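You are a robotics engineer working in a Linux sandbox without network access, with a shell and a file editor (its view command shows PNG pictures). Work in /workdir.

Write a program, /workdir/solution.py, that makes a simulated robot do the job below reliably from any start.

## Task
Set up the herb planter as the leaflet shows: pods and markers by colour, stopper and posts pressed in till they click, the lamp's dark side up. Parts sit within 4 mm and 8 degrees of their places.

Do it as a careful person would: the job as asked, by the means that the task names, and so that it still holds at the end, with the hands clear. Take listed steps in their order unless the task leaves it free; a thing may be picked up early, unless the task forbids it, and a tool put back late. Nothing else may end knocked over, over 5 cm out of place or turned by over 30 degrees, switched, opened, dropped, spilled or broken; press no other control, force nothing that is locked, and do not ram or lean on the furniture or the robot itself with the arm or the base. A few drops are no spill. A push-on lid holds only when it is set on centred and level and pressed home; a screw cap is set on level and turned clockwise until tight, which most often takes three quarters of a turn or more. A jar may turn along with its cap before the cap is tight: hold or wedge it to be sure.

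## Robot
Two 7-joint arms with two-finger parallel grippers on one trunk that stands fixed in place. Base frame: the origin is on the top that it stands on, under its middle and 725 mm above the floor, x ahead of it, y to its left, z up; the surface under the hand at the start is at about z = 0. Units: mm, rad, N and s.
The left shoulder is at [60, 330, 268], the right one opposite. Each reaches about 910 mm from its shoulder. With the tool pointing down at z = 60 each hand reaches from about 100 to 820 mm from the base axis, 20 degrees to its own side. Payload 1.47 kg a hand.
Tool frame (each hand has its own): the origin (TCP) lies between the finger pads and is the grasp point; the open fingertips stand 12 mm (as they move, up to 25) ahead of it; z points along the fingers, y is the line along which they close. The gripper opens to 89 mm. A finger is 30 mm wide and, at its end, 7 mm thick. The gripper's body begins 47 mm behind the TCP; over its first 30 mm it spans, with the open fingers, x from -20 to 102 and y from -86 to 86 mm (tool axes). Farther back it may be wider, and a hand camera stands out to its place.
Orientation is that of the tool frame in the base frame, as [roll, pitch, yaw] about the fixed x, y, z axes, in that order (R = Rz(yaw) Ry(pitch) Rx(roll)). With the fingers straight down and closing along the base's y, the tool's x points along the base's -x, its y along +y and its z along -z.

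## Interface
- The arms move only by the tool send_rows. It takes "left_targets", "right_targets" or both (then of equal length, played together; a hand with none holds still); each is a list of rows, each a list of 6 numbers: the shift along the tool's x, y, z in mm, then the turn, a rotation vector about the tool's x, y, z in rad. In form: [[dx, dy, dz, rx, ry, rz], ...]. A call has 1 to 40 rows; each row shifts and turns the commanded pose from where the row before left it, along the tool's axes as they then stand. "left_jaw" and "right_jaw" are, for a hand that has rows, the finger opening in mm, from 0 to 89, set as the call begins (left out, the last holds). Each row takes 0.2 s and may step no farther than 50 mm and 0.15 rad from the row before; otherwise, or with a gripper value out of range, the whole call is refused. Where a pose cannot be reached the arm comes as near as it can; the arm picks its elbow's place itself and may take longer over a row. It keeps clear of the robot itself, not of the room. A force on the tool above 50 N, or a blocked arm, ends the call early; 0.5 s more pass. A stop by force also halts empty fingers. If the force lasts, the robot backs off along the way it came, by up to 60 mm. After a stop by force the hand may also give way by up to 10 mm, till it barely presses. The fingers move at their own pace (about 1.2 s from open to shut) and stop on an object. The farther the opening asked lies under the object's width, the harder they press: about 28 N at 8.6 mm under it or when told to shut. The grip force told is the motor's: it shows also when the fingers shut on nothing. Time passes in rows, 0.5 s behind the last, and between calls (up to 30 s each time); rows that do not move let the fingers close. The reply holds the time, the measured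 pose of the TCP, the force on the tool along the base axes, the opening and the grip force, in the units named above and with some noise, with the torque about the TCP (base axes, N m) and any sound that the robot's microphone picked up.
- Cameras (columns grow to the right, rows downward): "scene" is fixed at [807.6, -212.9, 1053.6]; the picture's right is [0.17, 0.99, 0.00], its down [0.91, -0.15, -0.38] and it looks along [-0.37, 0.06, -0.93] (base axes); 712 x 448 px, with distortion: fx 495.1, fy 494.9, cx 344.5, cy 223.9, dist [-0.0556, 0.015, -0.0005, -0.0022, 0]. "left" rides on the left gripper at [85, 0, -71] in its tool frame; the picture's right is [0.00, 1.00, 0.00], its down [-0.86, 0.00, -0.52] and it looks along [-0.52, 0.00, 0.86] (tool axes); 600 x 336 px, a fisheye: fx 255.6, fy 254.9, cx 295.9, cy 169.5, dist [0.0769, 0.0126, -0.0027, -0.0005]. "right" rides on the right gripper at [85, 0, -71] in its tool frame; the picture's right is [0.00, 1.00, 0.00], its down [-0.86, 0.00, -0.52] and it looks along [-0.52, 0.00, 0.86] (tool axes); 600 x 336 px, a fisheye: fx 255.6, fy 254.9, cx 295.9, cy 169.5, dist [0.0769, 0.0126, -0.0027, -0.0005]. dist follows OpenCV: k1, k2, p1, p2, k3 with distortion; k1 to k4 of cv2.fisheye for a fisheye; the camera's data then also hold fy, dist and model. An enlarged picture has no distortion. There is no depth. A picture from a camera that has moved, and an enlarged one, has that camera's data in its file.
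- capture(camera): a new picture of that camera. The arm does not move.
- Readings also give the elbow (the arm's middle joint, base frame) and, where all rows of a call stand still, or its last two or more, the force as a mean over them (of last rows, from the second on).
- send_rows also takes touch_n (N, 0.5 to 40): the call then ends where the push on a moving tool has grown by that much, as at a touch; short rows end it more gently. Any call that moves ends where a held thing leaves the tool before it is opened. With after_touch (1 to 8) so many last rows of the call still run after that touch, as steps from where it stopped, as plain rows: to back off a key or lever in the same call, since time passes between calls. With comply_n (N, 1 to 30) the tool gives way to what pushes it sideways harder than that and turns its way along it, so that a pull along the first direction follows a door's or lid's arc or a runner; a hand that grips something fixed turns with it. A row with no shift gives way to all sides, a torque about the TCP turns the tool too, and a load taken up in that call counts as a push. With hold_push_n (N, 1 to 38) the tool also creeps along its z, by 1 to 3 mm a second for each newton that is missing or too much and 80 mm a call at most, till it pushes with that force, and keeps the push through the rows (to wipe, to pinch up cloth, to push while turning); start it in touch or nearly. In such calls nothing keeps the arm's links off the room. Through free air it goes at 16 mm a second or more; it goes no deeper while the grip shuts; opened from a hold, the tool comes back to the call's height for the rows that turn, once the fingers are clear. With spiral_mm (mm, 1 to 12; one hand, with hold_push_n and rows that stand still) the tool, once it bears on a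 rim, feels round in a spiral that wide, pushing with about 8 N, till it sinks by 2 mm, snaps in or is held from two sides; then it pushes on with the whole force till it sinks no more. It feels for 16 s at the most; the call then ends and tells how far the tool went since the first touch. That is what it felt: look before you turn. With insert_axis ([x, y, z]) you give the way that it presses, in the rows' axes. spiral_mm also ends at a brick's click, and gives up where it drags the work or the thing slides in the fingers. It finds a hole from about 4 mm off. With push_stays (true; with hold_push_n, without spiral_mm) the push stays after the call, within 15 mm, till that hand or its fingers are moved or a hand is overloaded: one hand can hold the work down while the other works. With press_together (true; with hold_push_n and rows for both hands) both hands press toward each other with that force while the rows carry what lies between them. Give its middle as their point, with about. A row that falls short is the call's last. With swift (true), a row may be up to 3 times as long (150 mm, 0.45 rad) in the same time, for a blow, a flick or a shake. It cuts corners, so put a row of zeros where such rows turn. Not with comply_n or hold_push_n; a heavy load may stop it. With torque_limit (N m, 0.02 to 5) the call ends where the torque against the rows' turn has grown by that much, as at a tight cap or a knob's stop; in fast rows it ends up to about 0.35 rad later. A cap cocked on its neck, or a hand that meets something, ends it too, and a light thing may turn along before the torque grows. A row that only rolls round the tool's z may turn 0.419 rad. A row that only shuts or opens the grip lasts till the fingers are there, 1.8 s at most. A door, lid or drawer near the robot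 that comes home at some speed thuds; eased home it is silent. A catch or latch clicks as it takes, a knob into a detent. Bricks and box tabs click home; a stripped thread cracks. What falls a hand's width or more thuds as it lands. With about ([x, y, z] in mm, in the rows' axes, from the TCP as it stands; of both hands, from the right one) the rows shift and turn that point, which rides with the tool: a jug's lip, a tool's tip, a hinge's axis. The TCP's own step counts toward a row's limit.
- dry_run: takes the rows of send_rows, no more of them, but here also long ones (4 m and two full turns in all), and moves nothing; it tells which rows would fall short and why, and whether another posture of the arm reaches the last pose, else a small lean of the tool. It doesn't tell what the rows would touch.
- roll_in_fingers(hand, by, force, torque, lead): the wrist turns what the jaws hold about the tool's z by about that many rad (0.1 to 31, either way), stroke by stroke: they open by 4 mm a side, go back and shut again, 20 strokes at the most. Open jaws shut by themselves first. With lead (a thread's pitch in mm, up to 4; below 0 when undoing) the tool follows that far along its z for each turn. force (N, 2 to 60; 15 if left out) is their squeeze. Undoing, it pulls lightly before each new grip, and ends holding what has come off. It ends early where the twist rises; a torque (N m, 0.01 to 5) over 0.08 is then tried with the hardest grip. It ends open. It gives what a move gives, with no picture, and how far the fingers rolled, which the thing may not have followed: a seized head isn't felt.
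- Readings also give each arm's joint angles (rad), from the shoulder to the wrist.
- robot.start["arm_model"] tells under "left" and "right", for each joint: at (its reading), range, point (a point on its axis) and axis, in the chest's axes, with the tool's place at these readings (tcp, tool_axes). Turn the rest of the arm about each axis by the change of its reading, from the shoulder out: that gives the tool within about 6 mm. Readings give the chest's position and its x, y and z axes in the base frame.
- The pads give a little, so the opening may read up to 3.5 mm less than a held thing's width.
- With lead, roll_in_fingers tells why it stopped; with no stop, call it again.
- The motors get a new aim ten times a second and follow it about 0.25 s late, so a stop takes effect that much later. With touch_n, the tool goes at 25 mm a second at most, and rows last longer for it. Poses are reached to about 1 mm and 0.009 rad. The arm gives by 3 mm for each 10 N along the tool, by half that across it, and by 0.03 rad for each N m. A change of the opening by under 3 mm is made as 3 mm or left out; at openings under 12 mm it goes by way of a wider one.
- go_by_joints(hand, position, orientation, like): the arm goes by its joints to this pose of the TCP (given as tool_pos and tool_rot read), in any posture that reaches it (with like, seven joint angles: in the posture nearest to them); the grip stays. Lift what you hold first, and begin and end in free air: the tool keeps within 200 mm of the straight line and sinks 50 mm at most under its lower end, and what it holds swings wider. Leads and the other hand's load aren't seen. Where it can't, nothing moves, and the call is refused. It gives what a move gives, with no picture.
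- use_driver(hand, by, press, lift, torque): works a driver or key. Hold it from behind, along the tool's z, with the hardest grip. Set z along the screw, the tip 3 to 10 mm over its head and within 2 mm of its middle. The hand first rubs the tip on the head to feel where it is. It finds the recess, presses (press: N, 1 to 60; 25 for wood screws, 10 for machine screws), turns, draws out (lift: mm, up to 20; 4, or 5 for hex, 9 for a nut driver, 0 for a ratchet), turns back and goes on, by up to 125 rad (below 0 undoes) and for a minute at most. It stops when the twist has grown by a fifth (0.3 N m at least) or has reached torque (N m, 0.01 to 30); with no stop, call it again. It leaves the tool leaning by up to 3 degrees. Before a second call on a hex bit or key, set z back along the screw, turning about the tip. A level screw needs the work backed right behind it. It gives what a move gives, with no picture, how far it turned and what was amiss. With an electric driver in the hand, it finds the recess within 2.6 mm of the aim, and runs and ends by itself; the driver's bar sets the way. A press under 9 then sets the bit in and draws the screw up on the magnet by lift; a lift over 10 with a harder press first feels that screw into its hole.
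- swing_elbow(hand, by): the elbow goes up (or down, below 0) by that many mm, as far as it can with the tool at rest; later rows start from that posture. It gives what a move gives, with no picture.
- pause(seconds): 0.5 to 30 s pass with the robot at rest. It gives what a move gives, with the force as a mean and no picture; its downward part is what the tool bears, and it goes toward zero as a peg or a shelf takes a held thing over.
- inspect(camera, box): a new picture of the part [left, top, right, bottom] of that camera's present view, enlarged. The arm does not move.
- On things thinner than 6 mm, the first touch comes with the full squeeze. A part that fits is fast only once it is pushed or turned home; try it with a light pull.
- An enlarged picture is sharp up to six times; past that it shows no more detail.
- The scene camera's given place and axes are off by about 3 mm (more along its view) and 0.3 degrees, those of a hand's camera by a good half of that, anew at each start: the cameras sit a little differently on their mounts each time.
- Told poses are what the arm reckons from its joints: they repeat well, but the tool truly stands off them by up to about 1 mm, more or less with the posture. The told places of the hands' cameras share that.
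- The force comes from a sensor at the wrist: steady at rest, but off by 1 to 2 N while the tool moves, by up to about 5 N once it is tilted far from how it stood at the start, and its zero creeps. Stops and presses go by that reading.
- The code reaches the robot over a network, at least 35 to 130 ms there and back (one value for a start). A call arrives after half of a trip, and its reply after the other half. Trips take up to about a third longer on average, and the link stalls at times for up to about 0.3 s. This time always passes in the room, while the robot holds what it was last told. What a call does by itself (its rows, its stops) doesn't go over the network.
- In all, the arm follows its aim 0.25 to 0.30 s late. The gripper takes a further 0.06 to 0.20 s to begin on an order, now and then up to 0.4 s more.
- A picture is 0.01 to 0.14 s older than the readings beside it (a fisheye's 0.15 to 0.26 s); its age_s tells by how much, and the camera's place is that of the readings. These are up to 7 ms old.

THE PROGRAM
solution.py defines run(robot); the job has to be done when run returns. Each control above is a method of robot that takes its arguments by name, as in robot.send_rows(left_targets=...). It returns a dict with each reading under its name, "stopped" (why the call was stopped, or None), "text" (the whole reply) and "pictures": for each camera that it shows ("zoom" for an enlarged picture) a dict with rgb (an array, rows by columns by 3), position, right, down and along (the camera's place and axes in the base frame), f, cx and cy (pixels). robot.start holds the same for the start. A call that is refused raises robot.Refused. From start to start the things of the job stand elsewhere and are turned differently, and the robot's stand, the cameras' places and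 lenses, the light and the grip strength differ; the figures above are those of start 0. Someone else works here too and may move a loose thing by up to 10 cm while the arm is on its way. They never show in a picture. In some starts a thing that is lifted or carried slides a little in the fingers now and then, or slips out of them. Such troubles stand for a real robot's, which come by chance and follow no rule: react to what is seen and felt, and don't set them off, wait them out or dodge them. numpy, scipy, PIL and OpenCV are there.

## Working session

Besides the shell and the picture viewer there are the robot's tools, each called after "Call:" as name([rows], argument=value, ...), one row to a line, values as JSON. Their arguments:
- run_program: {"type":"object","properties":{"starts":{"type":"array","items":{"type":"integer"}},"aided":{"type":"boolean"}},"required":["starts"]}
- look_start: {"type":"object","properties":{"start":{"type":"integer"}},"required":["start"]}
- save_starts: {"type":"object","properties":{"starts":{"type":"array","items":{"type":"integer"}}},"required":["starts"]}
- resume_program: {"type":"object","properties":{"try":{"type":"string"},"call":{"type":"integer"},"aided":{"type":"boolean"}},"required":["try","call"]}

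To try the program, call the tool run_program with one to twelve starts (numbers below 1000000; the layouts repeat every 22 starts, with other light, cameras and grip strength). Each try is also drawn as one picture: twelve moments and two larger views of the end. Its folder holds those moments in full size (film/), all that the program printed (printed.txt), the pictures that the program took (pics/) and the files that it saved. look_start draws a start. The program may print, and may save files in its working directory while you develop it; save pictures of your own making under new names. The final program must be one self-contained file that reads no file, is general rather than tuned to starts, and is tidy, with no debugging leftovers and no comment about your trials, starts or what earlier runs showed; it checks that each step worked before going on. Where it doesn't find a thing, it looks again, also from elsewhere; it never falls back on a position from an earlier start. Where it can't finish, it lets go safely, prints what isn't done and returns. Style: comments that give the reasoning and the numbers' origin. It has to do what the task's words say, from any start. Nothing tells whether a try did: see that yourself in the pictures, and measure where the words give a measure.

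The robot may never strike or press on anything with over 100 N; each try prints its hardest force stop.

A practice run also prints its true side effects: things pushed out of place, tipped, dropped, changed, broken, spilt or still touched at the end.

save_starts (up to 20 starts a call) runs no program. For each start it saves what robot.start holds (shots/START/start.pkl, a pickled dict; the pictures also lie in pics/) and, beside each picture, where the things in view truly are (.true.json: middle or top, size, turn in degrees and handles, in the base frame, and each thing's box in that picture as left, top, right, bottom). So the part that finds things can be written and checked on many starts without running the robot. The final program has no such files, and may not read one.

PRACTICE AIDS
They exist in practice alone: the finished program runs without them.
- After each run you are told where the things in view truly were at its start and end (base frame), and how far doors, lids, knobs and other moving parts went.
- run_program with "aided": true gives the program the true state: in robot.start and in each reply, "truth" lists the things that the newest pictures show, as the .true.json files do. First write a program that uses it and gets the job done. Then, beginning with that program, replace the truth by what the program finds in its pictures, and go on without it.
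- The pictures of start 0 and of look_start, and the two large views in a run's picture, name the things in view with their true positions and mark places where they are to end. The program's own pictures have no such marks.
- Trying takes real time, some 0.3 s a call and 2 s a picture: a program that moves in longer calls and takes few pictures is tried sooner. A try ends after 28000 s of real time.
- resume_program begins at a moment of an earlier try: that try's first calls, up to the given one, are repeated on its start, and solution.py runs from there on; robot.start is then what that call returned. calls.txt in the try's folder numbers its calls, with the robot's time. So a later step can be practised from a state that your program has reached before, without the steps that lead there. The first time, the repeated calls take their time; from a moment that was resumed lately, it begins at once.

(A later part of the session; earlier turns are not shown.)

View /workdir/runs/054_start297/film.png

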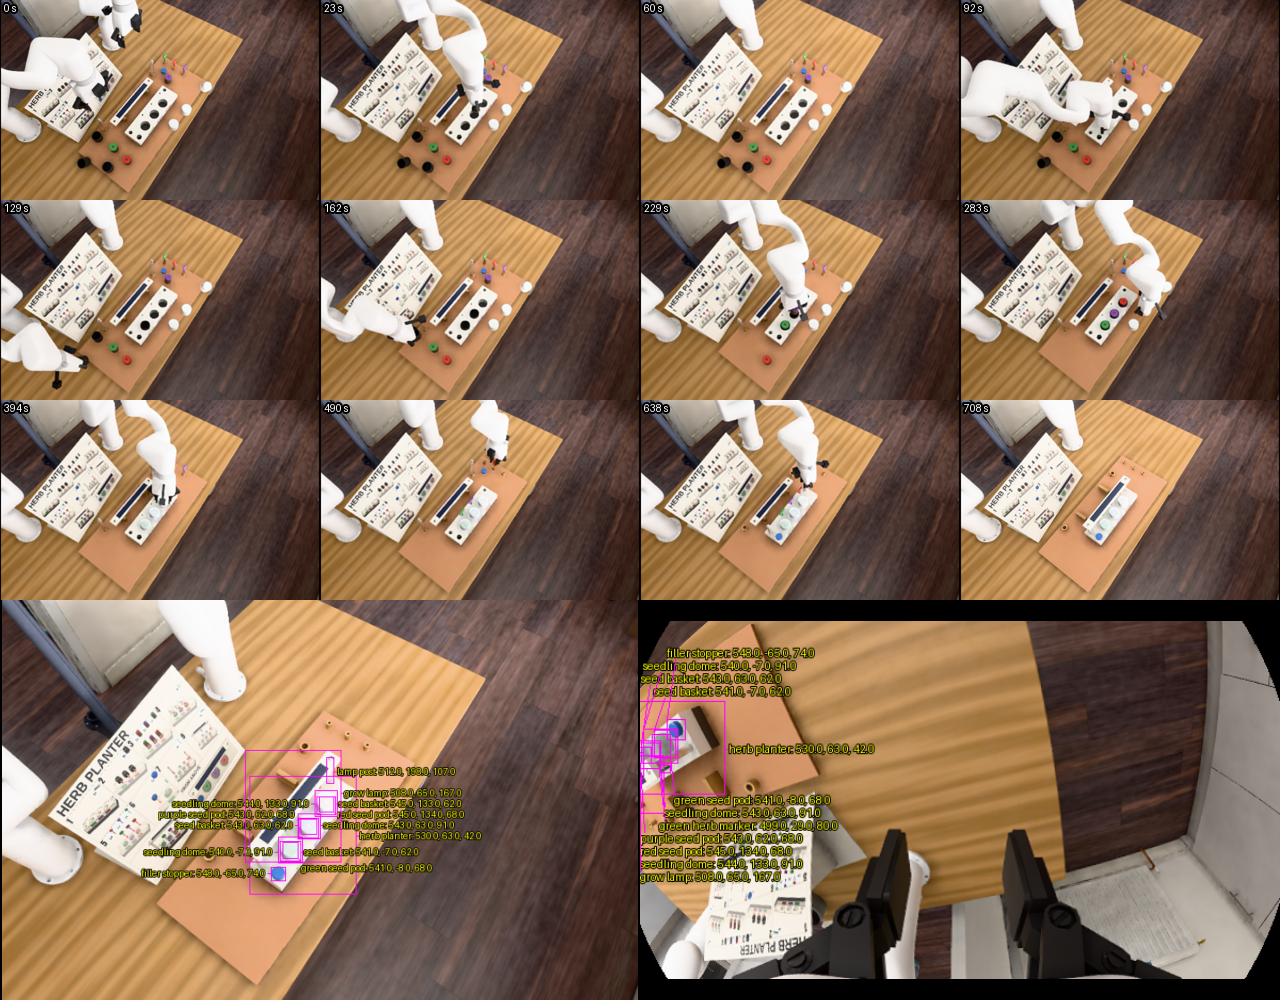

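```bash
cd /workdir && python3 -m py_compile solution.py && echo compiled; python3 -m pyflakes solution.py 2>/dev/null; grep -n "^import\|^from" solution.py; grep -n -i "trial\|earlier run\|practice\|start [0-9]\|debug\|todo\|imwrite\|imread\|np.load\|np.save" solution.py; grep -n "print(" solution.py; sed -n 1,40p solution.py; for d in runs/050_* runs/054_*; do cmp -s $d/solution.py solution.py || echo "differs $d"; done; for d in runs/050_* runs/054_*; do echo "$(basename $d): $(tr '\n' '|' < $d/printed.txt)"; done
```

```text
compiled
10:import itertools
11:import re
12:from collections import namedtuple
13:from contextlib import contextmanager
14:from functools import lru_cache
16:import cv2
17:import numpy as np
2067:            print(f"No click was heard from the {part.kind.name}, but it is home and takes the full push.")
2089:                print(f"Setback: the {part.kind.name} has left its place.")
2119:                print(f"Setback: {trouble}.")
2127:        print("Not done: all steps, as the things could not be made out.")
2138:    print(f"Not done: {', '.join(left)}." if left else "The planter is set up.")
"""Sets up the herb planter in the leaflet's order: baskets, pods, domes, markers, stopper, posts, lamp.

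Every thing has a small model made of boxes, cylinders and the edges that show in a picture. The scene
camera finds the things, the hand cameras measure them again just before each grasp and each insertion,
and the same models tell which grasps and paths are free. A part that lies or leans is stood up first.
Each part is checked in its place before the next one is fetched, and the whole once more at the end.

Lengths are in mm, angles in rad, forces in N. A pose is a 4 x 4 matrix in the base frame.
"""
import itertools
import re
from collections import namedtuple
from contextlib import contextmanager
from functools import lru_cache

import cv2
import numpy as np

# ---------------------------------------------------------------------------------------- geometry

X, Y, Z = np.eye(3)
norm = np.linalg.norm


def unit(v):
    return v / (norm(v, axis=-1, keepdims=True) + 1e-12)


def turn(rotvec):
    return cv2.Rodrigues(np.array(rotvec, float))[0]


def rotvec(R):
    """The rotation vector of R; written out for small turns, which OpenCV rounds to zero."""
    if np.trace(R) > 2.9999:
        return np.array([R[2, 1] - R[1, 2], R[0, 2] - R[2, 0], R[1, 0] - R[0, 1]]) / 2
    return cv2.Rodrigues(np.array(R, float))[0].ravel()


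def pose(position=(0, 0, 0), R=np.eye(3)):
050_start276: The planter is set up.|
050_start277: Setback: the dome has left its place.|Setback: no dome is to be found.|Setback: the dome is not between the fingers.|The planter is set up.|
050_start278: The planter is set up.|
050_start279: The planter is set up.|
050_start280: Setback: the purple pod is not between the fingers.|The planter is set up.|
050_start281: Setback: the basket is not between the fingers.|The planter is set up.|
050_start282: Setback: the stopper is not between the fingers.|The planter is set up.|
050_start283: Setback: the purple pod is not between the fingers.|Setback: no free path for the right hand.|The planter is set up.|
050_start284: The planter is set up.|
050_start285: The planter is set up.|
050_start286: The planter is set up.|
054_start287: The planter is set up.|
054_start288: The planter is set up.|
054_start289: The planter is set up.|
054_start290: The planter is set up.|
054_start291: The planter is set up.|
054_start292: Setback: the green pod is not between the fingers.|The planter is set up.|
054_start293: The planter is set up.|
054_start294: The planter is set up.|
054_start295: Setback: the basket is not between the fingers.|Setback: the right hand was stopped on its way.|The planter is set up.|
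054_start296: The planter is set up.|
054_start297: The planter is set up.|
```

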